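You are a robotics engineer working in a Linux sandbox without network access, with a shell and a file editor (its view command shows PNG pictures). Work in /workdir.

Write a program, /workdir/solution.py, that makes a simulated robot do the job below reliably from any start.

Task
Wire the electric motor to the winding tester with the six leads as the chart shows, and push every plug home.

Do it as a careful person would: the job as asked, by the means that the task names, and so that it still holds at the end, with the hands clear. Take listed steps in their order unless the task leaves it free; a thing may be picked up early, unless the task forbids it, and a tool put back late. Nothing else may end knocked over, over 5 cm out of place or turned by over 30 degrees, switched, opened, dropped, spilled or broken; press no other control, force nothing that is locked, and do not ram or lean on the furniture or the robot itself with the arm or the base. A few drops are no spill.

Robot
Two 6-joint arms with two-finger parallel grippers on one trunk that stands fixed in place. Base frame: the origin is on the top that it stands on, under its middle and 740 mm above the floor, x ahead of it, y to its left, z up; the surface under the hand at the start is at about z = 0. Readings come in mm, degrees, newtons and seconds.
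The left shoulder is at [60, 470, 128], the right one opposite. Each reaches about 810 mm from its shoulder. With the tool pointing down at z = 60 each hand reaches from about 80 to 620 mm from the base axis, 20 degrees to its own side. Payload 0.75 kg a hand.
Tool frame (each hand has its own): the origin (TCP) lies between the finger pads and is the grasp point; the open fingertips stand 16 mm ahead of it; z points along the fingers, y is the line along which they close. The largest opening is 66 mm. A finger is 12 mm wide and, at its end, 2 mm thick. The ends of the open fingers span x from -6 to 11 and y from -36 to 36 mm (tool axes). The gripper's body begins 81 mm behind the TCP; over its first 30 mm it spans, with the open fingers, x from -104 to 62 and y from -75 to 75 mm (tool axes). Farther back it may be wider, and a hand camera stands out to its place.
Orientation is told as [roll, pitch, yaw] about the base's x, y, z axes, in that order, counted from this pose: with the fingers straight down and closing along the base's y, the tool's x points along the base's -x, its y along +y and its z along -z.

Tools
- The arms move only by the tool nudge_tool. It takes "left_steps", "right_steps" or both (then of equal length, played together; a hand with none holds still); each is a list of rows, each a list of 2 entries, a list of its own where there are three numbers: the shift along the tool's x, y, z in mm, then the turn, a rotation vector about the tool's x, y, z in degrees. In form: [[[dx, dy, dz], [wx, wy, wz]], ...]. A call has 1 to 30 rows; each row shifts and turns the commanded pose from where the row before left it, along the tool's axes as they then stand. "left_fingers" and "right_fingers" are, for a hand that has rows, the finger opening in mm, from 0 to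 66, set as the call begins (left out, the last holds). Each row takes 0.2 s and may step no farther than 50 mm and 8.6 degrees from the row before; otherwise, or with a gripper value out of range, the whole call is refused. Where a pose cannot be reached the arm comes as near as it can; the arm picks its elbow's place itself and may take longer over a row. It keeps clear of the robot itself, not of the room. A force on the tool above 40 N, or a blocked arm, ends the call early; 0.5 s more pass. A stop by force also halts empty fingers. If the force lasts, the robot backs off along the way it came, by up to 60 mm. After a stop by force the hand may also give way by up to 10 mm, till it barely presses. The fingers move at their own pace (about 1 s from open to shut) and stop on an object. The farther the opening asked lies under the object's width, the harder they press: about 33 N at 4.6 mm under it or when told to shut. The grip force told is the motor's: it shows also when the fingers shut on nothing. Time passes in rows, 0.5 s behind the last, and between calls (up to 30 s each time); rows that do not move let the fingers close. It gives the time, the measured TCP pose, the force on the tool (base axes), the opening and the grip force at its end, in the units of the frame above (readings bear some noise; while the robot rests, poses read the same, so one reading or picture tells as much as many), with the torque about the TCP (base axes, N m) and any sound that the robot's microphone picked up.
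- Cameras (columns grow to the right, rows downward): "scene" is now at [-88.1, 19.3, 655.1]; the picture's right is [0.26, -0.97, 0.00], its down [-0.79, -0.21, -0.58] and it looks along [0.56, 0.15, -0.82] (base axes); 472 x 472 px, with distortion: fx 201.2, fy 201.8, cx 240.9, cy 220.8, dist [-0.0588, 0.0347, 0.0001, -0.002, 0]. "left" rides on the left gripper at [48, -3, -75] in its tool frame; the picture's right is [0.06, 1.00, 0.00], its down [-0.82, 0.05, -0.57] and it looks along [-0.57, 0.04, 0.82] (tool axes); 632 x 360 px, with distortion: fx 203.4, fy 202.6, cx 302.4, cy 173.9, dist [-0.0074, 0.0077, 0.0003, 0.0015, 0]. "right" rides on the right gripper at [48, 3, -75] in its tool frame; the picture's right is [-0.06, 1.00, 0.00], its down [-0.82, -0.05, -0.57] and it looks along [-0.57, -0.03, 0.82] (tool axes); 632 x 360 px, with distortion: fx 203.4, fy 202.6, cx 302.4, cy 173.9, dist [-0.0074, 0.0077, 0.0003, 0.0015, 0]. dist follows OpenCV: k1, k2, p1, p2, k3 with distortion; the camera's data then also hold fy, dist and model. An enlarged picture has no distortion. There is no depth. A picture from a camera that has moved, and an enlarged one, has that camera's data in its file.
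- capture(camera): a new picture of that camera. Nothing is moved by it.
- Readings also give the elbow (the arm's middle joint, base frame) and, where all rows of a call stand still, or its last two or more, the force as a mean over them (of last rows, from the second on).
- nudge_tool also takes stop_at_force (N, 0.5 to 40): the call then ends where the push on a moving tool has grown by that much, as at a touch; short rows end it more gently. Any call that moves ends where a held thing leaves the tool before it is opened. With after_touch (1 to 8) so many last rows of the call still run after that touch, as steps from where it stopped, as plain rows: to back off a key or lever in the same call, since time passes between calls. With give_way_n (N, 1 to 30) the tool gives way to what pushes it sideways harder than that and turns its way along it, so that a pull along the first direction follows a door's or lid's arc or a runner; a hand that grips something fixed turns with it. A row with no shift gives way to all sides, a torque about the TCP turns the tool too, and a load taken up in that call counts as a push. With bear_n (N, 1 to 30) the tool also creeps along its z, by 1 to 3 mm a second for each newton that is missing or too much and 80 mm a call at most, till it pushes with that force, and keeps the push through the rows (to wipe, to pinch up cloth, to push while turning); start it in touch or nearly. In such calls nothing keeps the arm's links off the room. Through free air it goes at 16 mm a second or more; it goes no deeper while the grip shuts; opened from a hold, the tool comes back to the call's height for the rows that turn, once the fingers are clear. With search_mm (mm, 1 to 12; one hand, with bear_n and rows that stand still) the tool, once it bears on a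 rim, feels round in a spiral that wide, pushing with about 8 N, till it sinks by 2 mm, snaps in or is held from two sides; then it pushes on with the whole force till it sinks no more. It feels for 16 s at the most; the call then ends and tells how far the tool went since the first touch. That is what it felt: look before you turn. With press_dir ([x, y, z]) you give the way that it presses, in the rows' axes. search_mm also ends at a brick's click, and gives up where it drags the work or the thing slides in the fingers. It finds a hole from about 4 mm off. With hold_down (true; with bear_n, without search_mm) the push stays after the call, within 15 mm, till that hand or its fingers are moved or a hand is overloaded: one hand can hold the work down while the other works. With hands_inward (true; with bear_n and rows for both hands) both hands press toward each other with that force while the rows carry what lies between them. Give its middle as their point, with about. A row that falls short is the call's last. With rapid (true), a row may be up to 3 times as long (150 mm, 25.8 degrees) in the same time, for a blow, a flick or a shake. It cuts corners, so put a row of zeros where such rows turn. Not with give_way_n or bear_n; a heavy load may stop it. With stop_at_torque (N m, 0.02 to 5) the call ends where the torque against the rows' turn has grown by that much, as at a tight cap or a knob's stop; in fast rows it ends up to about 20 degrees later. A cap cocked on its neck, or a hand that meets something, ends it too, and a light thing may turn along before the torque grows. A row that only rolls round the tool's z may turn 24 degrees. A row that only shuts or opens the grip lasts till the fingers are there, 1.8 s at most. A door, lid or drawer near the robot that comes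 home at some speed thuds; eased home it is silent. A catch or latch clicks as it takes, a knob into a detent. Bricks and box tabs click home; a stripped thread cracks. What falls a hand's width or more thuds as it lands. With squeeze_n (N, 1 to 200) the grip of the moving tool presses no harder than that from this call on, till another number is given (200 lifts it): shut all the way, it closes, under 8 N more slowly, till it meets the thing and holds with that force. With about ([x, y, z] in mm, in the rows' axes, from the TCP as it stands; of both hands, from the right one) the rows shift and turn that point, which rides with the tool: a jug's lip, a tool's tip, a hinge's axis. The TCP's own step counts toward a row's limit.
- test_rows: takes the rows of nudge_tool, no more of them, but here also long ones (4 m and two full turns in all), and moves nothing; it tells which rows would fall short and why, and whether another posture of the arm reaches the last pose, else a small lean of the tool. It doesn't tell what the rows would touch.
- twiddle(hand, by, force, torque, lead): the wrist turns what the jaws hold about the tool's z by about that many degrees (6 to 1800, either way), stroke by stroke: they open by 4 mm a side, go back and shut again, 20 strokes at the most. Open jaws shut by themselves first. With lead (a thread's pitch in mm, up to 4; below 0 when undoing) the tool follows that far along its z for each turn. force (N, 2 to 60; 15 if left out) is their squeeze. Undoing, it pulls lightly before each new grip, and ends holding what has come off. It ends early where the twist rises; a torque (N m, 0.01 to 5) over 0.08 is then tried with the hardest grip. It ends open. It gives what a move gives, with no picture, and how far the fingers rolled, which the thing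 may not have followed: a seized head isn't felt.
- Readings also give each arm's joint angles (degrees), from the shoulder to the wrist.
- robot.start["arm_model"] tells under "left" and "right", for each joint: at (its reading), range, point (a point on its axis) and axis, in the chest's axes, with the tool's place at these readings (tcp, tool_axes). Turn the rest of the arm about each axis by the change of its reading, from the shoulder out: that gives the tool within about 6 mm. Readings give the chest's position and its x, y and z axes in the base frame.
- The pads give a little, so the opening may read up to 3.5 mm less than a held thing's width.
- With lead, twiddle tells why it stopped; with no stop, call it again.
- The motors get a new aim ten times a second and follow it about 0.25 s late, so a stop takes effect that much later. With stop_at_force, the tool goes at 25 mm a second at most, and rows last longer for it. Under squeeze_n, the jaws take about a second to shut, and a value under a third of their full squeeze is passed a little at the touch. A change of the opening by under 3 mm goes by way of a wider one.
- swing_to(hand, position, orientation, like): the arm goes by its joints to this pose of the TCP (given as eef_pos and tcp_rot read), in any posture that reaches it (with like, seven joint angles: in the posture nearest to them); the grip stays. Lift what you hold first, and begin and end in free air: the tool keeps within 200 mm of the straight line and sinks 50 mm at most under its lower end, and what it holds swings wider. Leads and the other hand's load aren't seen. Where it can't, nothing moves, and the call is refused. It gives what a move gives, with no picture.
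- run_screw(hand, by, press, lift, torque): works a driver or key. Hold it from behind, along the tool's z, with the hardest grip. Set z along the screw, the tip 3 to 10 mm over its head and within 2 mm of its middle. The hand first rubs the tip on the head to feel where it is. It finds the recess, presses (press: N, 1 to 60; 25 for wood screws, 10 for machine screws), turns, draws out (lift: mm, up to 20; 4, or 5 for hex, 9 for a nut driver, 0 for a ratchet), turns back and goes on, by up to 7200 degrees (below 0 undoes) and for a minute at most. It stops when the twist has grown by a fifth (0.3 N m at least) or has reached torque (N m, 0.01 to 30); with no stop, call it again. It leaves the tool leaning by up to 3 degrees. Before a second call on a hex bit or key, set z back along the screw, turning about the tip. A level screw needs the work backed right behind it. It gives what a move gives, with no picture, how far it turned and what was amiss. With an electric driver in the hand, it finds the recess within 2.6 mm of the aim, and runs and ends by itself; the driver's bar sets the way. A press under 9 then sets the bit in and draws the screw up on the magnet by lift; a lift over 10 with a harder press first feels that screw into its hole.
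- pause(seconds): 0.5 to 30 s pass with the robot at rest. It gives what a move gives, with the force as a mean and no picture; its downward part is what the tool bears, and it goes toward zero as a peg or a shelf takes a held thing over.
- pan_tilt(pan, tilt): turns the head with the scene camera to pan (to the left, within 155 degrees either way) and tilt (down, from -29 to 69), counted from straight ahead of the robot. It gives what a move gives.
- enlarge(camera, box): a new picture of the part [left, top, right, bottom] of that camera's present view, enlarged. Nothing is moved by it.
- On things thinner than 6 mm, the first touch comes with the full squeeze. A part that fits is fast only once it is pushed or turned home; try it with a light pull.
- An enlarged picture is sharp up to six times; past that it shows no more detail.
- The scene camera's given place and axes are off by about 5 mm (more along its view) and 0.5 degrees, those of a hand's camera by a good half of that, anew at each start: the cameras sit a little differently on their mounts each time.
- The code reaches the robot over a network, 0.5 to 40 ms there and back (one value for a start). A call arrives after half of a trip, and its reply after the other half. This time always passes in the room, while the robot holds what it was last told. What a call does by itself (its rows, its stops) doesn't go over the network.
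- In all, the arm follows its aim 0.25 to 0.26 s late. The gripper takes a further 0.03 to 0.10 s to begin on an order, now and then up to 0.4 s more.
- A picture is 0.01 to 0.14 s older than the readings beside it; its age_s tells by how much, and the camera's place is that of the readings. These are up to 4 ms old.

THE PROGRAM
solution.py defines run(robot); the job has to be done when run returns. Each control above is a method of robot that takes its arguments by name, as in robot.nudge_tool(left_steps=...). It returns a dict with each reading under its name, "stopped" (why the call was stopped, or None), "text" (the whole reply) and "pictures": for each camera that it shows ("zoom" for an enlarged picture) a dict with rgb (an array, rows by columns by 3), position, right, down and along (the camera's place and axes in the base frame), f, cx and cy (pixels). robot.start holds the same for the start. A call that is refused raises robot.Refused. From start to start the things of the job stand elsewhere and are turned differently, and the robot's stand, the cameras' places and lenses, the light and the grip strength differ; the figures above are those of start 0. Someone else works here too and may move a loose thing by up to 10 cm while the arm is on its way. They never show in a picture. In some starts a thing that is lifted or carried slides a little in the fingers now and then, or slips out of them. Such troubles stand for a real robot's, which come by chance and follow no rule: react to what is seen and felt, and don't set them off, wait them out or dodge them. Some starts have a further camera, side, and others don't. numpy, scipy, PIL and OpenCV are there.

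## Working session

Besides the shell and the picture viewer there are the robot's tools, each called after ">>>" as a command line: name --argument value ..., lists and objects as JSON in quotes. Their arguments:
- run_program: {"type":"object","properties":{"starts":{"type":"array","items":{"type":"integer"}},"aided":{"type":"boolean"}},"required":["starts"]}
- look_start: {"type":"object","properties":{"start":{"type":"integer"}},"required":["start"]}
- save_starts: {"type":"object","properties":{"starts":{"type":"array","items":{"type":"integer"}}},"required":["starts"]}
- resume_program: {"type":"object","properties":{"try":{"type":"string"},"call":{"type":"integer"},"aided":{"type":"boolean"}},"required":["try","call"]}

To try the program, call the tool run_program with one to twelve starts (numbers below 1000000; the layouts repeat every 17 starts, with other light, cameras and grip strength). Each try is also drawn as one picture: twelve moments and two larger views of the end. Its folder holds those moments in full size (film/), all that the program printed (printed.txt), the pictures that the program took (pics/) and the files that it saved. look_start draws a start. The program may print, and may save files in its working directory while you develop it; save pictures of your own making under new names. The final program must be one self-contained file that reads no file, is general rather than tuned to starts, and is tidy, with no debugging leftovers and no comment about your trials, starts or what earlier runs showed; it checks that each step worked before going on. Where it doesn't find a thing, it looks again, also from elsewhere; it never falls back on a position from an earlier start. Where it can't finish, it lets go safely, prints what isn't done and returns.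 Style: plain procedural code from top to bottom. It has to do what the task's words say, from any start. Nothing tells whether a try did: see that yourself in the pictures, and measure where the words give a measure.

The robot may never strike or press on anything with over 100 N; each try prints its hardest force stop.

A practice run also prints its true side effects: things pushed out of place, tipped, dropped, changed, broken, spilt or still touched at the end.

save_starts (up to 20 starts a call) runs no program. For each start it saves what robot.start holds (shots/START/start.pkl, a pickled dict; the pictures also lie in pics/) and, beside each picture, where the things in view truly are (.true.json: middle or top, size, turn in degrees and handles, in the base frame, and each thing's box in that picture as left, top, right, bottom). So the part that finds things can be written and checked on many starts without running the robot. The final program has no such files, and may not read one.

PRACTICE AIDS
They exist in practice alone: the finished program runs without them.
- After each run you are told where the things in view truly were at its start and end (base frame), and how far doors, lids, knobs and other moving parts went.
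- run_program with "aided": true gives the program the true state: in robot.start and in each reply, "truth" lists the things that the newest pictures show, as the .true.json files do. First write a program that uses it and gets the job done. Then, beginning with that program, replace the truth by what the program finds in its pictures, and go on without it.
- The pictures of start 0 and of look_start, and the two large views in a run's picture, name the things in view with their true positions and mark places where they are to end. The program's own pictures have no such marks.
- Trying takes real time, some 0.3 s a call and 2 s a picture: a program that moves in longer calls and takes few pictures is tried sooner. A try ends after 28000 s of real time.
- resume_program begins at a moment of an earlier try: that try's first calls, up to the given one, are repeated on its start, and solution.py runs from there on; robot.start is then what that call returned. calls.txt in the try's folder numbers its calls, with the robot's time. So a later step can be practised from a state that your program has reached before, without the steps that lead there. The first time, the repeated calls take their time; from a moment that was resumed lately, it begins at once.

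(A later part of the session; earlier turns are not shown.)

```bash
cd /workdir && cat src/p3_calib.py src/p4_room.py
```

```text
# ---------------------------------------------------------------- calibration

def face_marks(face, place, axes):
    left, right, bottom, top = face["border"]
    corners = [(u, v, 0) for u in (left, right) for v in (bottom, top)]
    return place + np.vstack([face["sockets"], corners]) @ axes.T


def sighting(arm, pic, face, place, axes):
    """What a picture of a face tells: the pixels of its marks in one posture."""
    return dict(arm=arm, face=face, read=arm["read"].copy(), f=pic["f"], middle=pic["middle"],
                pixels=project(pic, face_marks(face, place, axes)))


def sighting_miss(seen, wobble=0.):
    arm, face = seen["arm"], seen["face"]
    view = dict(seen, **camera_of(arm, seen["read"] + arm["offset"] + wobble, arm["lens"]))
    return (project(view, face_marks(face, face["place"], face["turned"])) - seen["pixels"]).ravel()


def calibrate(arms, sightings):
    """Fit the joints' offsets, the cameras' mounts and the faces' poses to all sightings."""
    weights = []
    for seen in sightings:
        slopes = np.array([sighting_miss(seen, w) - sighting_miss(seen)
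                           for w in np.diag([0.05, 0.07, 0.07, 0.15, 0.15, 0.15])])
        weights.append(np.linalg.inv(np.linalg.cholesky(slopes.T @ slopes + 0.2**2 * np.eye(slopes.shape[1]))))

    def misses(x):
        found = []
        for arm, part in zip(arms, x[:24].reshape(2, 12)):
            arm["offset"], arm["mount"] = part[:6].copy(), part[6:].copy()
            found.append(part / [2, 0.7, 0.7, 4, 3, 3, 3.5, 3.5, 3.5, 0.3, 0.3, 0.3])
        for face, part in zip((MOTOR, TESTER), x[24:].reshape(2, 6)):
            face["place"], face["turned"] = part[:3].copy(), about_z(part[5]) @ turn([*part[3:5], 0]) @ face["axes"]
            found.append(np.r_[part[2] - face["height"] - 0.8 * np.hypot(*part[3:5]), part[3:5]] / face["unrest"])
        return np.concatenate(found + [w @ sighting_miss(seen) for w, seen in zip(weights, sightings)])

    start = np.concatenate([np.r_[arm["offset"], arm["mount"]] for arm in arms]
                           + [np.r_[face["place"], 0.1, 0.1, face_yaw(face)] for face in (MOTOR, TESTER)])
    return np.std(misses(least_squares(misses, start, max_nfev=20).x))


def face_yaw(face):
    return heading(face["turned"][:, 0]) + 90


def view_posture(arm, target, distance, tilt, yaw):
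    """A posture that shows the target in the part of the picture that the fingers leave free."""
    axes = tool_axes(yaw, tilt)
    return inverse(arm, target - distance * axes @ about_y(-9)[:, 2] - axes @ CAMERA, axes)


def sight_face(arm, face, target, distance, tilt, yaw, half_width):
    q = view_posture(arm, target, distance, tilt, yaw)
    if q is None or not follow(arm, [q], rest=1):
        return []
    pic = picture(arm, target, half_width)
    found = find_face(pic, face, target)
    if found is None:
        return []
    face["place"], face["turned"] = found
    return [sighting(arm, pic, face, *found)]


def park(arm):
    return follow(arm, [inverse(arm, np.array([250., 440 * arm["side"], 320]), tool_axes(-20 * arm["side"], 0))])


def survey(left, right):
    """Find the motor and the tester, and calibrate both arms on them."""
    sightings = []
    park(right)
    for arm, own, other, middle, far, views in (
            (left, MOTOR, TESTER, (470, 180), (400, 25, -45), [(230, 45, 5), (240, 25, -85), (240, 20, -25), (380, 35, -35)]),
            (right, TESTER, MOTOR, (410, -50), (450, 35, 40), [(280, 50, 35), (300, 45, -10), (330, 30, 15), (330, 45, 55)])):
        for shift in ((0, 0), (-90, 0), (0, 110), (0, -110), (70, 0), (-90, 110), (-90, -110)):
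            sightings += sight_face(arm, own, np.r_[np.add(middle, shift), own["height"]], *far, 300)
            if "place" in own:
                break
        else:
            return False
        guess = other.get("place", own["place"] + [-65, -245, 0])
        for face, view in zip((own, own, own, other), views):
            target = np.r_[(own["place"] if face is own else guess)[:2], face["height"]]
            sightings += sight_face(arm, face, target, *view, 150 if face is MOTOR else 200)
        park(arm)
    print("calibration", len(sightings), calibrate([left, right], sightings))
    return True


def make_arms(robot):
    arms = make_arm(robot, "left"), make_arm(robot, "right")
    for arm in arms:
        shot = robot.start["pictures"][arm["name"]]
        arm["lens"], arm["frame"] = camera_on_tool(arm, shot), np.array(shot["rgb"].shape[1::-1], float)
    return arms


# ---------------------------------------------------------------- keeping clear

def box_points(xs, ys, zs, step=16):
    grids = [np.linspace(a, b, int(np.ceil(abs(b - a) / step)) + 1) for a, b in (xs, ys, zs)]
    return np.array(np.meshgrid(*grids)).reshape(3, -1).T


HAND = np.vstack([box_points((-25, 18), (-75, 75), (-98, -72)), box_points((-65, 12), (-28, 28), (-140, -108)),
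                  box_points((-112, -65), (-21, 21), (-138, -97)), box_points((38, 62), (-8, 8), (-90, -70)),
                  box_points((-30, 30), (-35, 35), (-220, -140), 30)])
FINGER = np.array([(x, y, z) for z, xs, thick in ((16, (0, 9.6), 2), (2, (-6, 14), 7), (-18, (-14, 20), 13),
                                                  (-40, (-24, 27), 20), (-60, (-22, 22), 20))
                   for x in xs for y in (0, thick)])
# Boxes round the devices and the chart, in their faces' axes: left, right, bottom, top, back, front.
BULK = [(TESTER, (-120, 120, -43, 67, -110, 0)), (MOTOR, (-62, 62, -60, 44, -40, 0)),
        (MOTOR, (-78, 105, -72, 52, -146, -45)), (MOTOR, (-78, 105, -52, 32, -146, -21)),
        (MOTOR, (-106, -78, -17, -3, -90, -76))]
CHART_BULK = [(MOTOR, (-420, 130, 85, 200, -146, 280))]
LEAD = 470.                            # how far apart a lead's plugs may be taken


def hand_points(opening):
    finger = FINGER + [0, opening / 2, 0]
    return np.vstack([HAND, finger, finger * [1, -1, 1]])


def plugged_bulk(length):
    return [(face, (u - 7, u + 7, v - 7, v + 7, 0, length))
            for face in (TESTER, MOTOR) for u, v, _ in face["sockets"][list(face["plugged"])]]


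def room_at(points, bulk):
    """The least distance from these points to the boxes."""
    least = np.inf
    for face, box in bulk:
        local = (points - face["place"]) @ face["turned"]
        beyond = np.maximum(np.array(box[::2]) - local, local - box[1::2])
        least = min(least, (np.linalg.norm(np.maximum(beyond, 0), axis=1) + np.minimum(beyond.max(1), 0)).min())
    return least


def hand_room(place, axes, opening):
    """How far the hand stays from the devices, the plugs in them and the chart."""
    return room_at(place + hand_points(opening) @ axes.T, BULK + CHART_BULK + plugged_bulk(50))


def room(arm, q, opening):
    """The least room that the hand and a plug in it have, to the table too, and the slack of a fixed lead."""
    place, axes = forward(arm, q)
    points, slack = hand_points(opening), np.inf
    if "plug" in arm:
        tip, way = arm["plug"]
        points = np.vstack([points, tip, tip - 62 * way])
        if arm["anchor"] is not None:
            slack = LEAD - np.linalg.norm(place + axes @ points[-1] - arm["anchor"])
    points = place + points @ axes.T
    return np.array([min(room_at(points, BULK + CHART_BULK + plugged_bulk(50)), points[:, 2].min()), slack + 25])


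def shifted(arm, q, shift):
    place, axes = forward(arm, q)
    return nearest_posture(arm, place + shift, axes, q)


def straight(arm, start, goal, step=25):
    """Postures along the straight line between two postures."""
    (a, a_axes), (b, b_axes) = forward(arm, start), forward(arm, goal)
    whole = turn_of(b_axes @ a_axes.T)
    count, path = int(max(np.linalg.norm(b - a) / step, np.linalg.norm(whole) / 8)) + 1, [start]
    for part in np.arange(1, count + 1) / count:
        path.append(nearest_posture(arm, a + part * (b - a), turn(part * whole) @ a_axes, path[-1]))
    return path[1:]


def route(arm, goal, opening):
    """The lowest way up, across and down that keeps clear of everything and doesn't stretch a lead."""
    start = posture(arm)
    needed = np.minimum(25, np.minimum(room(arm, start, opening), room(arm, goal, opening)) - 2)
    inward = [0 * UP]
    if "plug" in arm and arm["anchor"] is not None:
        inward += [far * unit((arm["anchor"] - pose(arm)[0]) * [0, 1, 0]) for far in (60, 130)]
    for up, down in sorted(product((0, 40, 90, 160, 240), repeat=2), key=sum):
        for aside in inward:
            corners = [start, shifted(arm, start, up * UP + aside), shifted(arm, goal, down * UP), goal]
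            if any(q is None or joint_room(arm, q) < min(0, joint_room(arm, start)) for q in corners):
                continue
            if all((room(arm, q, opening) >= needed).all() for a, b in zip(corners, corners[1:])
                   for q in np.linspace(a, b, int(np.abs(b - a).max() / 3) + 2)):
                return (straight(arm, start, corners[1], 35) if up else []) + [corners[1], corners[2]][bool(up):] \
                    + (straight(arm, corners[2], goal, 35) if down else [])
    return None


def travel(arm, goal, fingers=None):
    path = None if goal is None else route(arm, goal, max(arm["width"], fingers or 0))
    return path is not None and follow(arm, path, fingers, rest=1)


def slide(arm, place, axes, step=20, **options):
    """Move the tool along a straight line."""
    goal = nearest_posture(arm, place, axes, posture(arm))
    return goal is not None and follow(arm, straight(arm, posture(arm), goal, step), **options)


def settle(arm, place, axes, point, way, tolerance):
    """Slide to a pose until a point of the tool is on its line along way, correcting what friction leaves."""
    for _ in range(4):
        if not slide(arm, place, axes):
            return False
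        now, now_axes = pose(arm)
        if np.linalg.norm(np.cross(now + now_axes @ point - place - axes @ point, way)) < tolerance:
            break
    return True
```

```bash
cd /workdir && cat src/p5_plug.py src/p6_pick.py
```

```text
# ---------------------------------------------------------------- seeing plugs

# The logarithm of each lead's colour over the table's.
COLOURS = dict(brown=(-0.72, -1.15, -1.5), red=(-0.24, -1.5, -1.6), black=(-1.65, -1.65, -1.6),
               yellow=(0., -0.2, -1.68), grey=(-0.55, -0.55, -0.52), blue=(-1.5, -0.96, -0.38))
# A plug's radius by the distance from the tip of its pin. A plug is given as its tip and the way it points.
PROFILE = np.array([(0, 1.1), (3, 2), (17.99, 2), (18, 4.9), (19, 6), *[(22 + 2 * i, 4 if i % 2 else 6) for i in range(12)],
                    (48, 6), (51, 4), (62, 3)])
PIN = 18.


def hull_mask(pic, bodies):
    """The pixels covered by convex bodies, each given by points."""
    mask = np.zeros(pic["image"].shape[:2], np.uint8)
    for points in bodies:
        hull = cv2.convexHull(np.clip(project(pic, points) * 8, -1e6, 1e6).astype(np.int32))
        cv2.fillConvexPoly(mask, hull, 255, cv2.LINE_8, 3)
    return mask


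def hidden_by(arm, pic, bulk):
    """The pixels that the fingers, what they hold and these boxes cover."""
    place, axes = pose(arm)
    finger = (FINGER[:-4] + [0, arm["width"] / 2, 0]) * [1.1, 1, 1] + [0, 0, 2]
    bodies = [finger, finger * [1, -1, 1]]
    if "plug" in arm:
        tip, way = arm["plug"]
        bodies.append(np.vstack([tip - length * way + [0, y, 0] for length in (0, 80) for y in (-7, 7)]))
    return hull_mask(pic, [place + body @ axes.T for body in bodies]
                     + [face["place"] + box_points(box[:2], box[2:4], box[4:], 500) @ face["turned"].T for face, box in bulk])


def table_map(arm, pic, middle, size, scale):
    """The table from above in colours relative to its own, the part of it in sight, and the first pixel's place."""
    frame = (np.r_[middle[:2], 6], np.array([1., 0, 0]), np.array([0., 1, 0]), size, scale)
    free = plane_view(pic, *frame, 255 - hidden_by(arm, pic, BULK + plugged_bulk(44)))[0] == 255
    view, corner = plane_view(pic, *frame, cv2.GaussianBlur(pic["image"], (0, 0), 0.35 * scale_at(pic, middle) / scale))
    small = cv2.resize(view * free[..., None], None, fx=0.4 / scale, fy=0.4 / scale, interpolation=cv2.INTER_AREA)
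    small = cv2.morphologyEx(cv2.medianBlur(small, 5), cv2.MORPH_CLOSE, np.ones((15, 15), np.uint8))
    ground = cv2.resize(cv2.blur(small, (5, 5)), view.shape[1::-1])
    return np.log((view + 4) / (ground + 4)), free, corner


def likeness(shades, colour):
    wanted = np.array(COLOURS[colour], np.float32)
    hue, light = wanted - wanted.mean(), shades.mean(2)
    off_hue = np.linalg.norm(shades - light[..., None] - hue, axis=2) / (0.09 + 0.27 * np.linalg.norm(hue))
    off_light = (light - wanted.mean()) / (0.22 if colour == "grey" else 0.45)
    return np.exp(-0.5 * (off_hue**2 + off_light**2))


def plugs_on_table(plan, colour, scale):
    """Likely plugs of a colour in a table map, best first: score, middle and heading."""
    shades, free, corner = plan
    alike = cv2.GaussianBlur(likeness(shades, colour), (0, 0), 0.8 * scale) * free
    margin, step = int(50 * scale), round(1.4 * scale)
    filled, blocked = np.pad(alike, margin), np.pad(alike + 0.6 * ~free, margin, constant_values=0.6)
    rows, columns = np.array(np.nonzero(cv2.GaussianBlur(filled, (0, 0), 3.5 * scale)[::step, ::step] > 0.42)) * step
    if not len(rows):
        return []

    def mean(image, yaw, along, across):
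        x, y, _ = np.rint(about_z(yaw) @ (box_points(np.subtract(31, along), across, (0, 0), 3.5) * scale).T).astype(int)
        return image[rows[:, None] + y, columns[:, None] + x].mean(1)

    yaws, scores = np.arange(0, 360, 6), []
    for yaw in yaws:
        body = [mean(filled, yaw, along, across) for along in ((19, 29), (33, 47)) for across in ((-4, -1), (1, 4))]
        front = 0.7 * mean(blocked, yaw, (3, 12), (-5, 5)) + 0.5 * mean(blocked, yaw, (-13, -3), (-3, 3))
        flanks = sum(mean(blocked, yaw, (18, 68), (9 * side, 12 * side)) for side in (-1, 1)) / 2
        scores.append((np.min(body, 0) + np.mean(body, 0)) / 2 * np.sqrt(mean(filled, yaw, (50, 67), (-1, 1)))
                      * np.maximum(1 - front, 0) * (1 - 0.8 * flanks))
    best, found = np.max(scores, 0), []
    while best.max() > 0.2 and len(found) < 4:
        i = best.argmax()
        middle = corner + np.array([columns[i] - margin, rows[i] - margin, 0]) / scale
        found.append((best[i], middle, float(yaws[np.argmax(scores, 0)[i]])))
        best[np.hypot(rows - rows[i], columns - columns[i]) < 28 * scale] = 0
    return found


def plug_outline(pic, tip, way, count=160):
    """Points on the outline of a plug, their distances from its tip and their normals in the picture."""
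    side, a = unit(np.cross(way, pic["at"] - tip)), np.radians(np.arange(0, 360, 15))[:, None]
    ring = np.cos(a) * side + np.sin(a) * np.cross(way, side)
    lengths = np.union1d(PROFILE[:, 0], [7, 10, 13, 54, 58])
    rings = tip - lengths[:, None, None] * way + np.interp(lengths, *PROFILE.T)[:, None, None] * ring
    pixels, zoom = project(pic, rings), 10 / scale_at(pic, tip)
    first = pixels.min((0, 1)) - 2 / zoom
    drawn = (pixels - first) * zoom
    mask = np.zeros(np.minimum(drawn.max((0, 1))[::-1] + 3, 2000).astype(int), np.uint8)
    for pair in zip(drawn, drawn[1:]):
        cv2.fillConvexPoly(mask, cv2.convexHull(np.rint(np.vstack(pair) * 8).astype(np.int32)), 1, cv2.LINE_8, 3)
    border = max(cv2.findContours(mask, cv2.RETR_EXTERNAL, cv2.CHAIN_APPROX_NONE)[0], key=len)[:, 0].astype(float)
    picks = np.linspace(0, len(border), count, endpoint=False).astype(int)
    along = (np.roll(border, -4, 0) - np.roll(border, 4, 0))[picks]
    border = sum(np.roll(border, i, 0) for i in range(-2, 3))[picks] / 5
    nearest = np.linalg.norm(drawn.reshape(-1, 1, 2) - border, axis=2).argmin(0)
    depths = (rings.reshape(-1, 3)[nearest] - pic["at"]) @ pic["axes"][:, 2:]
    points = pic["at"] + depths * np.c_[(border / zoom + first - pic["middle"]) / pic["f"], np.ones(count)] @ pic["axes"].T
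    return points, lengths[nearest // len(ring)], np.c_[-along[:, 1], along[:, 0]] / np.linalg.norm(along, axis=1)[:, None]


def edge_field(pic, blur):
    """The edges of a picture, light or dark, as their strength along twice their direction."""
    image = cv2.GaussianBlur(np.log(pic["image"] + 12), (0, 0), blur)
    x, y = (cv2.Sobel(image, -1, *order) * blur / 8 for order in ((1, 0), (0, 1)))
    field = np.dstack([(x * x - y * y).mean(2), (2 * x * y).mean(2)])
    return field / (np.linalg.norm(field, axis=2, keepdims=True) + 0.012**2)**0.85


def edge_strength(field, pixels, normals):
    x, y = normals.T
    return (sample(field, pixels, 0) * np.c_[x * x - y * y, 2 * x * y]).sum(2)


def search_plug(pic, guesses, shifts, hidden):
    """The guess and shift under which a plug's outline lies best along the picture's edges, and its score."""
    field, found = edge_field(pic, max(1, 0.4 * scale_at(pic, guesses[0][0]))), []
    for tip, way in guesses:
        points, lengths, normals = plug_outline(pic, tip, way, 100)
        shown = (lengths < 62) & ((lengths <= hidden[0]) | (lengths > hidden[1]))
        scores = edge_strength(field, project(pic, points[shown] + shifts[:, None]), normals[shown]).mean(1)
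        found.append((scores.max(), tip + shifts[scores.argmax()], way))
    return max(found, key=lambda trial: trial[0])


def sharp_edges(pic, pixels, normals, reach):
    """Offsets along the normals of an outline to the sharpest edges near it, light or dark, and where there is one."""
    t = np.arange(-round(2 * reach) - 5, round(2 * reach) + 6) / 2
    lines = cv2.GaussianBlur(sample(pic["image"], pixels[:, None] + normals[:, None] * t[:, None], 0), (9, 5), 1.6, sigmaY=1.2)
    slope = np.linalg.norm((lines[:, 6:-4] - lines[:, 4:-6]) / (lines.mean(1, keepdims=True) + 12), axis=2)
    best = (slope * np.exp(-0.6 * (t[5:-5] / reach)**2)).argmax(1).clip(1, slope.shape[1] - 2)
    a, b, c = (slope[np.arange(len(best)), best + i] for i in (-1, 0, 1))
    return (t[5 + best] + 0.25 * np.clip((a - c) / np.minimum(a - 2 * b + c, -1e-6), -2, 2),
            (b > 0.03) & (b > 0.95 * np.maximum(a, c)))


def in_picture(pic, pixels, margin):
    return ((pixels > margin) & (pixels < np.subtract(pic["image"].shape[1::-1], margin + 1))).all(1)


def fit_plug(pic, tip, way, stiffness, hidden):
    """Fit a plug's outline to a picture. Gives the plug and the share of its outline that agrees."""
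    pull = np.zeros(6)
    for reach in np.maximum(np.array([1.6, 1.2, 0.9, 0.6, 0.6]) * scale_at(pic, tip), 2):
        points, lengths, normals = plug_outline(pic, tip, way, 320)
        pixels = project(pic, points)
        shown = (lengths < 3) | (lengths >= PIN) & (lengths < 62) & ((lengths <= hidden[0]) | (lengths > hidden[1]))
        shown &= in_picture(pic, pixels, reach + 3)
        offsets, found = sharp_edges(pic, pixels, normals, reach)
        middle = tip - 31 * way
        step, agree = pose_step(pic, points, normals, offsets, found & shown, middle, max(0.7, reach / 3), stiffness, pull)
        way = turn(step[3:]) @ way
        tip, pull = middle + step[:3] + 31 * way, pull - step
    return (tip, way), agree.sum() / max(shown.sum(), 60)


# ---------------------------------------------------------------- finding and picking up plugs

SEARCH = dict(left=[(290, 290), (290, 430), (270, 130), (430, 400), (140, 270), (430, 540), (270, -30)],
              right=[(260, -170), (260, -310), (270, -10), (420, -330), (120, -180), (270, 130)])
ON_TABLE = np.diag([0.01, 0.01, 1, 0.1, 0.1, 0.01])
GRIP = 31.                             # where along a plug it is held


def plug_colour(plan, plug, scale):
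    shades, _, corner = plan
    points = plug[0] - corner - box_points((20, 48), (-3, 3), (0, 0), 1.5) @ about_z(heading(plug[1])).T
    body = np.median(sample(shades, points[None, :, :2] * scale, 0), axis=1, keepdims=True)
    return max(COLOURS, key=lambda colour: likeness(body, colour)[0, 0])


def plug_on_table(pic, middle, yaws, pitches, along, across):
    """Search round a place on the table for a plug and fit it. Gives how well it fits, and the plug."""
    ways = [about_z(yaw) @ about_y(pitch)[:, 0] for yaw in yaws for pitch in pitches]
    shifts = box_points((-along, along), (-across, across), (0, 0), 1) @ about_z(yaws[0]).T
    score, tip, way = search_plug(pic, [(middle + 31 * way + UP * max(-12 * way[2], 0), way) for way in ways], shifts, (0, 0))
    plug, share = fit_plug(pic, tip, way, ON_TABLE, (0, 0))
    print("   on table %.2f %.2f" % (score, share), plug[0] - 31 * plug[1], round(heading(plug[1])), round(57 * plug[1][2]))
    return share * (score > 0.16), plug


def overlook(arm, x, y):
    """Go to where the hand's camera has a good view of a part of the table, and map it."""
    target = np.array([x, y, 6.])
    for distance, yaw in product((440, 380, 320), arm["side"] * np.array([80, 50, 0, -80])):
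        if travel(arm, view_posture(arm, target, distance, -8, yaw), 66):
            return table_map(arm, picture(arm, target, 270), target, (640, 480), 1.)
    return None


def confirm_plug(arm, colour, middle, yaw):
    pic = picture(arm, middle, 90)
    plug = plug_on_table(pic, middle, yaw + np.add.outer([0, 180], [0, -10, -5, 5, 10]).ravel(), 24, 5)
    if plug is not None and plug_colour(table_map(arm, pic, middle, (160, 160), 2.), plug, 2.) == colour:
        return plug
    return None


def find_plug(arm, colour):
    """Look over the table for a loose plug of a colour, on the arm's own side first."""
    for x, y in SEARCH[arm["name"]]:
        plan = overlook(arm, x, y)
        for _, middle, yaw in plugs_on_table(plan, colour, 1.)[:3] if plan else []:
            plug = confirm_plug(arm, colour, middle, yaw)
            if plug is not None:
                return plug
    return None


def grasp_pose(plug, tilt, lean, twist, floor):
    """The pose that has the plug between the fingers and their lowest corner at floor, and the way in."""
    axes = tool_axes(heading(plug[1]) + twist, tilt, lean)
    spot, inward = plug[0] - GRIP * plug[1], axes @ about_y(tilt)[:, 2]
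    lowest = min((axes @ (TIP + [0, y, 0]))[2] for y in (-7.5, 7.5))
    return spot - inward * (6 + lowest - floor) / inward[2], axes, inward


def plan_grasp(arm, plug):
    """The most upright grasp that the arm can reach and the hand has room for: tilt, lean and twist."""
    grasps = product((24, 18, 32, 8, -8), (0, *np.outer((10, 17, 24, 31, 38, 45), (1, -1)).ravel()), (0, -12, 12, -24, 24))
    for grasp in sorted(grasps, key=lambda g: 1.5 * abs(g[0] - 24) + 25 * (g[0] < 18) + abs(g[1]) + 1.3 * abs(g[2])):
        place, axes, inward = grasp_pose(plug, *grasp, 0)
        if all(inverse(arm, place - back * inward, axes) is not None and hand_room(place - back * inward, axes, 18) > 6
               for back in (0, 45)):
            return grasp
    return None


def see_held(arm):
    """Measure how the plug lies in the fingers. Gives the picture, or None if the plug isn't seen there."""
    place, axes = pose(arm)
    tip, way = place + axes @ arm["plug"][0], axes @ arm["plug"][1]
    pic = picture(arm, tip - 24 * way, 48)
    frame = np.c_[way, axes[:, 1], np.cross(way, axes[:, 1])]
    stiffness = np.kron(np.eye(2), frame) @ np.diag([1, 0.3, 3, 1, 0.5, 0.5]) @ np.kron(np.eye(2), frame).T
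    plug, share = fit_plug(pic, tip, way, stiffness, np.zeros(6), (19, 44))
    print("   held %.2f" % share, axes.T @ (plug[0] - place), axes.T @ plug[1] * 57.3, arm["plug"][0])
    if share < 0.7:
        ways = [turn(pitch * axes[:, 1]) @ way for pitch in range(-24, 25, 4)]
        _, *guess = search_plug(pic, [(tip + GRIP * (other - way), other) for other in ways],
                                box_points((-12, 12), (-2, 2), (-3, 3), 1) @ frame.T, (19, 44))
        plug, share = max((plug, share), fit_plug(pic, *guess, stiffness, np.zeros(6), (19, 44)), key=lambda fit: fit[1])
        print("   held again %.2f" % share, axes.T @ (plug[0] - place), axes.T @ plug[1] * 57.3)
    if share < 0.45:
        return None
    arm["plug"] = axes.T @ (plug[0] - place), axes.T @ plug[1]
    return pic


def holds(arm):
    return 9 < arm["width"] < 12.5


def let_go(arm):
    """Open the fingers and draw them off the plug."""
    way = arm.pop("plug")[1]
    send(arm, [], 20, rest=3)
    place, axes = pose(arm)
    return slide(arm, place + 45 * axes @ np.cross(way, [0, 1, 0]), axes)


def pick_up(arm, plug, anchor, opening=18, floor=-1.5):
    """Grasp a plug that lies on the table and lift it. Its lead may be fixed at anchor."""
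    grasp = plan_grasp(arm, plug)
    print("   grasp", grasp)
    if grasp is None:
        return False
    place, axes, inward = grasp_pose(plug, *grasp, floor)
    if not travel(arm, inverse(arm, place - 45 * inward, axes), opening):
        return False
    middle = plug[0] - 31 * plug[1]
    plug = plug_on_table(picture(arm, middle, 55), middle, heading(plug[1]) + np.array([0, -4, 4]), 8, 8)
    if plug is None:
        return False
    place, axes, inward = grasp_pose(plug, *grasp, floor)
    if not (settle(arm, place - 14 * inward, axes, TIP, inward, 0.8) and slide(arm, place, axes, 5, free=False)):
        return False
    send(arm, [], 0, rest=4)
    now, now_axes = pose(arm)
    way = about_y(grasp[0]) @ [-1, 0, 0]
    arm["plug"], arm["anchor"] = (now_axes.T @ (plug[0] - GRIP * plug[1] - now) * [1, 0, 1] + GRIP * way, way), anchor
    print("   closed", arm["width"], now - place, arm["force"])
    if holds(arm) and slide(arm, place - 45 * inward, axes, 15, rest=1) and holds(arm) and see_held(arm):
        return True
    put_down(arm, *plug)
    return False


def put_down(arm, tip, way):
    """Lay the held plug on the table and let go of it."""
    held_tip, held_way = arm["plug"]
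    if arm["width"] > 3:
        tilt = np.degrees(np.arctan2(held_way[2], -held_way[0]))
        for lean, twist in product((0, 15, -15, 30, -30, 45, -45), (0, -25, 25)):
            axes = tool_axes(heading(way) + twist, tilt, lean)
            place = tip - 31 * way - axes @ (held_tip - 31 * held_way)
            place[2] = max(6.5 - (axes @ held_tip)[2], -(hand_points(12) @ axes.T)[:, 2].min())
            if hand_room(place, axes, 20) > 4 and inverse(arm, place, axes) is not None:
                if np.linalg.norm(place - pose(arm)[0]) < 25 or travel(arm, inverse(arm, place + 25 * UP, axes)):
                    slide(arm, place, axes, 8, free=False)
                break
    return let_go(arm)
```

```bash
cd /workdir && cat src/p7_insert.py src/p8_job.py dev0.py e13.py off.py fv.py
```

```text
# ---------------------------------------------------------------- plugging in

STIFFNESS = np.array([2.5, 4., 5., 1.8, 3.5, 0.25])     # of the joints, N m per degree


def socket_of(face, index):
    """A socket's mouth and the way into it."""
    return face["place"] + face["turned"] @ face["sockets"][index], -face["turned"][:, 2]


def track_face(arm, face, pic):
    """Follow a face that may have been shifted on the table. Gives its pose in this picture, or None."""
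    outline = face_outline(face)
    hidden = hidden_by(arm, pic, plugged_bulk(50))
    for searched in (False, True):
        guess = find_face(pic, face, face["place"], 0.5) if searched else (face["place"], face["turned"])
        if guess is None:
            break
        place, axes, agree = fit_outline(pic, outline, *guess, (5, 4, 3, 2, 1.2, 1.2), (0.05, 0.5))
        shown = sample(hidden, project(pic, place + outline[0] @ axes.T)[None], 255)[0] == 0
        print("   face %.2f of %.2f" % (agree[shown].mean(), shown.mean()), place - face["place"], turn_of(axes @ face["turned"].T))
        if shown.mean() > 0.25 and agree[shown].mean() > 0.55:
            face["place"] = np.r_[place[:2], face["place"][2]]
            face["turned"] = about_z(heading(axes[:, 0]) - heading(face["turned"][:, 0])) @ face["turned"]
            return place, axes
    return None


def look_at_face(arm, face):
    """Look at a face with the empty hand. Gives the picture and the face's pose in it, or None."""
    for distance, tilt, yaw in face["views"]:
        if travel(arm, view_posture(arm, face["place"], distance, tilt, face_yaw(face) + yaw), 66):
            pic = picture(arm, face["place"], face["border"][1] + 50)
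            seen = track_face(arm, face, pic)
            if seen is not None:
                return pic, *seen
    return None


def plug_gap(face, index, pic, place, axes):
    """How far the plug in a socket stands out from home, or None if none is seen there."""
    home, out = place + axes @ (face["sockets"][index] - PIN * UP), axes[:, 2]
    score, tip, _ = search_plug(pic, [(home, -out)], box_points((-1, 1), (-1, 1), (-2, 18), 0.5) @ axes.T, (-1, PIN - 1))
    print("   gap %.2f" % score, (tip - home) @ axes)
    return (tip - home) @ out if score > 0.15 else None


def find_socket(pic, face, index):
    """A socket's mouth as a close picture shows it, or None."""
    mouth, _ = socket_of(face, index)
    axes, scale = face["turned"], scale_at(pic, mouth)
    a = np.arange(60) * np.pi / 30
    ring = np.c_[np.cos(a), np.sin(a), 0 * a] @ axes.T
    points = np.vstack([mouth + radius * ring for radius in (face["radius"], 3.3, 2.6)])
    along = project(pic, points + 0.1 * np.cross(np.tile(ring, (3, 1)), axes[:, 2])) - project(pic, points)
    normals = np.c_[-along[:, 1], along[:, 0]] / np.linalg.norm(along, axis=1)[:, None]
    shifts = box_points((-5, 5), (-5, 5), (0, 0), 0.2) @ axes.T
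    scores = edge_strength(edge_field(pic, max(1, 0.2 * scale)), project(pic, points + shifts[:, None]), normals).mean(1)
    print("   socket %.2f" % scores.max(), shifts[scores.argmax()] @ axes)
    return mouth + shifts[scores.argmax()] if scores.max() > 0.12 else None


def plan_push(arm, face, index):
    """The tool's axes in which the held plug can be pushed into a socket."""
    (tip, way), (mouth, into) = arm["plug"], socket_of(face, index)
    inward = unit(np.cross([0, 1, 0], way))
    for roll in face["rolls"]:
        across = face["turned"] @ about_z(roll) @ [0, -1, 0]
        axes = np.c_[into, across, np.cross(into, across)] @ np.array([way, inward, np.cross(way, inward)])
        places = [mouth + depth * into - axes @ tip for depth in (-15, PIN)]
        if all(inverse(arm, place, axes, 4) is not None and hand_room(place, axes, 20) > 2.5 for place in places):
            print("   roll", roll)
            return axes
    return None


def strain(arm, q, point, force):
    """The lead of the joints' aims that makes a point of the tool push with a force."""
    place, axes, points, directions = links(arm, q)
    return np.cross(directions, place + axes @ point - points) @ force / 1000 / STIFFNESS


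def stroke(arm, mouth, way, axes, goal, most, step=2.):
    """Drive the held plug's tip along a line through mouth, holding it on the line as the force grows.
    Ends at a snap, at the depth goal or where the force most(depth) brings it no farther; gives the depth."""
    tip, aside, force, stalled = arm["plug"][0], np.zeros(3), 0., 0
    arm["heard"] = ""
    place, now_axes = pose(arm)
    depth = (place + now_axes @ tip - mouth) @ way
    for _ in range(40):
        if depth >= goal or stalled == 2 or "snap" in arm["heard"] or not holds(arm):
            break
        target = mouth + (depth + step) * way - axes @ tip
        q, led = (nearest_posture(arm, target + shift, axes, posture(arm)) for shift in (0, aside))
        if not send(arm, [aim_for(arm, led, q - posture(arm)) + strain(arm, q, tip, force * way)]):
            break
        place, now_axes = pose(arm)
        off = place + now_axes @ tip - mouth
        gain, depth = off @ way - depth, off @ way
        aside = np.clip(aside - 0.5 * (off - depth * way), -5, 5)
        stalled = stalled + 1 if force >= most(depth) and gain < 0.3 else 0
        print("   push %.1f" % force, off @ np.c_[axes[:, 1], np.cross(way, axes[:, 1]), way], aside, arm["force"] @ way, arm["heard"])
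        force = np.clip(force + 1.5 * (step - gain), 0, most(depth))
    return depth


def align(arm, face, index):
    """Bring the held plug's tip just before a socket. Gives the mouth and the tool's axes, or None."""
    mouth, into = socket_of(face, index)
    axes = plan_push(arm, face, index)
    for _ in range(3):
        if axes is None or not settle(arm, mouth - 9 * into - axes @ arm["plug"][0], axes, arm["plug"][0], into, 1.2):
            return None
        before = arm["plug"][0]
        pic = see_held(arm) if holds(arm) else None
        mouth = None if pic is None else find_socket(pic, face, index)
        if mouth is None:
            return None
        axes = turn_onto(axes @ arm["plug"][1], into) @ axes
        if np.linalg.norm(arm["plug"][0] - before) < 2:
            break
    tip = arm["plug"][0]
    return (mouth, axes) if settle(arm, mouth - 4 * into - axes @ tip, axes, tip, into, 0.6) else None


def carry_to(arm, face, index):
    """Carry the held plug to a socket, looking on the way whether the tester still stands where it stood."""
    for back, up in ((70, 85), (22, 0)) if face is TESTER else ((22, 0),):
        axes, (mouth, into) = plan_push(arm, face, index), socket_of(face, index)
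        if axes is None or not travel(arm, inverse(arm, mouth - back * into + up * UP - axes @ arm["plug"][0], axes)):
            return False
        if not holds(arm) or up and track_face(arm, face, picture(arm, face["place"], 190)) is None:
            return False
    return True


def plug_in(arm, face, index):
    """Push the held plug into a socket. Tells whether it went in; if not, it is still held, clear of the socket."""
    into = -face["turned"][:, 2]
    for _ in range(3):
        aligned = align(arm, face, index)
        if aligned is None:
            return False
        mouth, axes = aligned
        depth = stroke(arm, mouth, into, axes, PIN + 4, lambda depth: 7 if depth < 4 else 16)
        if "snap" in arm["heard"] or depth > PIN - 2:
            send(arm, [aim_for(arm, posture(arm), 0)])
            return True
        stroke(arm, mouth, -into, axes, 6, lambda depth: 14, 3.)
    return False


# ---------------------------------------------------------------- the job

# Each lead's sockets on the motor and on the tester, as the chart shows them.
CHART = dict(brown=("U1", "1"), red=("U2", "2"), black=("V1", "3"), yellow=("V2", "4"), grey=("W1", "5"), blue=("W2", "6"))


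def socket_index(face, colour):
    return face["labels"].index(CHART[colour][face is TESTER])


def anchor_of(colour):
    """Where a lead leaves its plug in the tester, if it is plugged in there."""
    if colour not in TESTER["plugged"].values():
        return None
    mouth, into = socket_of(TESTER, socket_index(TESTER, colour))
    return mouth - 44 * into


def wire_end(arm, face, colour):
    """Put a loose plug of a lead into its socket on a face."""
    index = socket_index(face, colour)
    for attempt in range(4):
        print(face["name"], colour, attempt)
        plug = find_plug(arm, colour)
        if plug is None or not pick_up(arm, plug, anchor_of(colour)):
            continue
        if carry_to(arm, face, index) and plug_in(arm, face, index):
            let_go(arm)
            face["plugged"][index] = colour
            seen = look_at_face(arm, face)
            if seen:
                plug_gap(face, index, *seen)
            return True
        put_down(arm, *plug)
        look_at_face(arm, face)
    return False

import sys, pickle, time, base64, zlib
np.set_printoptions(precision=2,suppress=True,linewidth=200)
LOG=[];CALLS=[0];LAST={}
class Counted:
    def __init__(s,r): s.r=r;s.start=r.start
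    def __getattr__(s,n):
        def f(*a,**k):
            CALLS[0]+=1;out=getattr(s.r,n)(*a,**k);LAST['reply']=out
            if 'truth' in out: LAST['truth']=out['truth']
            return out
        return f
def bare(arm): return {k:(v.copy() if hasattr(v,'copy') else v) for k,v in arm.items() if k not in('robot','other')}
_send=send
def send(arm,aims,*a,**k):
    q0=arm['read'].copy();ok=_send(arm,aims,*a,**k)
    LOG.append(dict(tag='send',call=CALLS[0],hand=arm['name'],q0=q0,aims=aims,read=arm['read'].copy(),force=arm['force'],ok=ok,width=arm['width'],opts=(a,k),reply={k:v for k,v in LAST['reply'].items() if k not in('pictures','truth')}));return ok
_picture=picture
def picture(arm,*a,**k):
    pic=_picture(arm,*a,**k)
    LOG.append(dict(tag='pic',call=CALLS[0],name=LAST.pop('name',sys._getframe(1).f_code.co_name),plugged=[dict(f['plugged']) for f in(MOTOR,TESTER)],hand=arm['name'],pic=dict(pic,image=pic['image'].astype(np.uint8)),arm=bare(arm),args=a,faces=[(f.get('place'),f.get('turned')) for f in(MOTOR,TESTER)]));print('      [pic %d call %d]'%(sum(e['tag']=='pic' for e in LOG)-1,CALLS[0]));return pic
def named(n): LAST['name']=n
def save(): pickle.dump(LOG,open('log.pkl','wb'))
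def snap(name,arms,**more):
    pickle.dump(dict(calls=CALLS[0],arms=[bare(a) for a in arms],motor=MOTOR,tester=TESTER,more=more),open('snap_%s.pkl'%name,'wb'));print('snap',name,'at call',CALLS[0])
def restore(robot):
    d=pickle.loads(zlib.decompress(base64.b64decode(STATE)));CALLS[0]=d['calls'];[f.update({k:v for k,v in d[n].items() if k in('place','turned','plugged')}) for f,n in((MOTOR,'motor'),(TESTER,'tester'))]
    for a in d['arms']: a['robot']=robot;a.setdefault('heard','')
    return d['arms'],d['more']
def run(robot):
    try: experiment(Counted(robot))
    finally: save()
def watch(arm,tg,hw=60,name='watch'):
    named(name);return picture(arm,np.array(tg,float),hw)
def show(a,t=''):
    print(t,'tcp',pose(a)[0],'F',a['force'],'w',a['width'])
def heard():
    t=LAST['reply']['text'];return [l for l in t.split('\n') if any(w in l.lower() for w in('sound','click','hear','thud','stop','felt','sank','went'))]

import builtins
OUT=open('out.txt','w')
def print(*a,**k):
    builtins.print(*a,**k,file=OUT);OUT.flush()
    if not(a and str(a[0]).startswith('  ')): builtins.print(*a,**k)
def experiment(robot):
    (L,R),_=restore(robot)
    for c in ('black','yellow','blue','brown','red','grey'):
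        print(wire_end(R,TESTER,c));snap('t_'+c,(L,R))
    print([k for k in robot.enlarge(camera='left',box=[0,0,100,60])])
    park(R)
    look_at_face(L,MOTOR)
    for c in ('yellow','grey','red','black','blue','brown'):
        print(wire_end(L,MOTOR,c));snap('m_'+c,(L,R))
    park(L)
# offline helpers
import pickle, glob, json, sys, time, os
def load_parts(*names):
    g={}
    exec(compile(''.join(open('/workdir/src/'+n).read() for n in names),'parts','exec'),g); return g
def logof(s,pat=('009','010')):
    for p in pat:
        f=f'/workdir/runs/{p}_start{s}/log.pkl'
        if os.path.exists(f): return pickle.load(open(f,'rb'))
def fpic(e):
    import numpy as np
    return dict(e['pic'],image=e['pic']['image'].astype(np.float32))
def grid(ims,out,cols,w):
    import cv2, numpy as np
    ims=[cv2.resize(np.clip(i,0,255).astype(np.uint8),(w,int(round(i.shape[0]*w/i.shape[1]))),interpolation=cv2.INTER_AREA if i.shape[1]>w else cv2.INTER_CUBIC) for i in ims]
    h=max(i.shape[0] for i in ims);rows=(len(ims)+cols-1)//cols
    o=np.zeros((rows*(h+3),cols*(w+3),3),np.uint8)
    for k,i in enumerate(ims):
        if i.ndim==2:i=np.dstack([i]*3)
        o[k//cols*(h+3):k//cols*(h+3)+i.shape[0],k%cols*(w+3):k%cols*(w+3)+w]=i
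    cv2.imwrite('/workdir/v/'+out+'.png',o[...,::-1])
def ALL(): return load_parts(*sorted(os.path.basename(f) for f in glob.glob('/workdir/src/p*.py')))
def rlog(d): return pickle.load(open(f'/workdir/runs/{d}/log.pkl','rb'))
def dots(im,px,col=(0,255,0),r=1.2):
    import cv2
    for u,v in px:
        if abs(u)<5000 and abs(v)<5000: cv2.circle(im,(int(u*8),int(v*8)),int(8*r),col,-1,cv2.LINE_AA,3)
def plot(series,w,h,title=''):
    """series: list of (x,y,colour,line)"""
    import cv2, numpy as np
    im=np.full((h,w,3),255,np.uint8)
    X=np.concatenate([np.asarray(s[0],float) for s in series]);Y=np.concatenate([np.asarray(s[1],float) for s in series])
    x0,x1,y0,y1=X.min(),X.max()+1e-9,Y.min(),Y.max()+1e-9
    f=lambda x,y:np.c_[40+(np.asarray(x,float)-x0)/(x1-x0)*(w-50),h-18-(np.asarray(y,float)-y0)/(y1-y0)*(h-28)].astype(int)
    for k,(a,b) in enumerate(((x0,x1),(y0,y1))):
        st=10**np.floor(np.log10((b-a)/2));st*=(1 if (b-a)/st<8 else 2 if (b-a)/st<14 else 5)
        for v in np.arange(np.ceil(a/st),b/st)*st:
            p=f([v,v],[y0,y1]) if k==0 else f([x0,x1],[v,v])
            cv2.line(im,tuple(map(int,p[0])),tuple(map(int,p[1])),(215,)*3 if abs(v)>1e-9 else (120,)*3)
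            cv2.putText(im,'%g'%round(v,4),(int(p[0,0])-8,h-4) if k==0 else (1,int(p[0,1])+4),0,.38,(0,0,0),1)
    for x,y,c,line in series:
        p=f(x,y)
        if line: cv2.polylines(im,[p.astype(np.int32)],False,c,1,cv2.LINE_AA)
        for q in p: cv2.circle(im,(int(q[0]),int(q[1])),2,c,-1)
    cv2.putText(im,title,(50,14),0,.5,(0,0,0),1)
    return im
# fv.py RUN cols w idx... : pictures with the stored plug model
from off import *
globals().update(ALL())
run=sys.argv[1];cols=int(sys.argv[2]);w=int(sys.argv[3])
P=[e for e in rlog(run) if e['tag']=='pic'];ims=[]
for k in map(int,sys.argv[4:]):
    e=P[k];im=e['pic']['image'];im=np.clip(im*(200/np.percentile(im,97)),0,255).astype(np.uint8);a=e['arm']
    if 'plug' in a and e['name']=='see_held':
        p,A=pose(a);dots(im,project(e['pic'],plug_outline(e['pic'],p+A@a['plug'][0],A@a['plug'][1],80)[0]),r=.8)
    cv2.putText(im,'%d %s c%d'%(k,e['name'],e['call']),(3,18),0,.7,(255,0,255),2);ims.append(im)
grid(ims,'a',cols,w)
```

```bash
cd /workdir && ls runs | tail -30; ls runs/018_start1; ls shots | head -30; ls start0/pics; cat t21.py | head -60
```

```text
007_start1
008_start1
008_start3
009_start0
009_start1
009_start10
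009_start11
009_start2
009_start3
009_start4
009_start5
009_start6
009_start7
009_start8
009_start9
010_start12
010_start13
010_start14
010_start15
010_start16
011_start1
012_start1
013_start1
014_start1
015_start1
015_start3
015_start7
016_start1
017_start1
018_start1
calls.txt
film
film.png
log.pkl
out.txt
pics
printed.txt
snap_m_black.pkl
snap_m_blue.pkl
snap_m_brown.pkl
snap_m_grey.pkl
snap_m_red.pkl
snap_m_yellow.pkl
snap_t_black.pkl
snap_t_blue.pkl
snap_t_brown.pkl
snap_t_grey.pkl
snap_t_red.pkl
snap_t_yellow.pkl
solution.py
0
1
10
11
12
13
14
15
16
2
3
4
5
6
7
8
9
000_left.json
000_left.png
000_right.json
000_right.png
000_scene.json
000_scene.png
from off import *
globals().update(ALL())
np.set_printoptions(precision=2,suppress=True,linewidth=220)
P=[e for e in rlog('018_start1') if e['tag']=='pic'];ims=[]
for k,e in enumerate(P):
    if e['name']!='see_held': continue
    pic=fpic(e);a=e['arm'];p,A=pose(a);tip=p+A@a['plug'][0]
    for f,(pl,T) in zip((MOTOR,TESTER),e['faces']):
        f['place'],f['turned']=pl,T
        for i in range(6):
            m,n=socket_of(f,i)
            if np.linalg.norm(m-tip)<15:
                import io,contextlib
                with contextlib.redirect_stdout(io.StringIO()): m=find_socket(pic,f,i)
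                if m is None: continue
                out=[]
                for r in(f['radius'],3.3,2.6):
                    ang=np.arange(120)*np.pi/60;ring=np.c_[np.cos(ang),np.sin(ang),0*ang]@T.T;pts=m+r*ring
                    al=project(pic,pts+.1*np.cross(ring,T[:,2]))-project(pic,pts);N=np.c_[-al[:,1],al[:,0]]/np.linalg.norm(al,axis=1)[:,None]
                    J=((project(pic,pts+.01*ring)-project(pic,pts))*N).sum(1)*100
                    o,fd=sharp_edges(pic,project(pic,pts),N,(.6 if r>4 else .3)*scale_at(pic,m));o=o/J
                    M=np.c_[np.cos(ang),np.sin(ang),1+0*ang];w=fd*1.
                    for it in range(8):
                        x=np.linalg.lstsq(M*w[:,None],o*w,rcond=None)[0];w=fd/(1+((o-M@x)/.06)**2)
                    out+=[r+x[2],(w>.5).mean()]
                d=(m-pic['at'])@n
                print(k,f['name'],i,np.round(out,3),'depth change',round(d*(f['radius']/out[0]-1),2))
    r=[]
    for st in(1,.02):
        pl,sh=fit_plug(pic,tip,A@a['plug'][1],st*np.diag([1,1,1,.5,.5,.5]),(19,44));r+=[A.T@(pl[0]-p),np.degrees(np.arcsin((A.T@pl[1])[2])).round(1),round(sh,2)]
    print('     ',k,a['plug'][0],*r)
```

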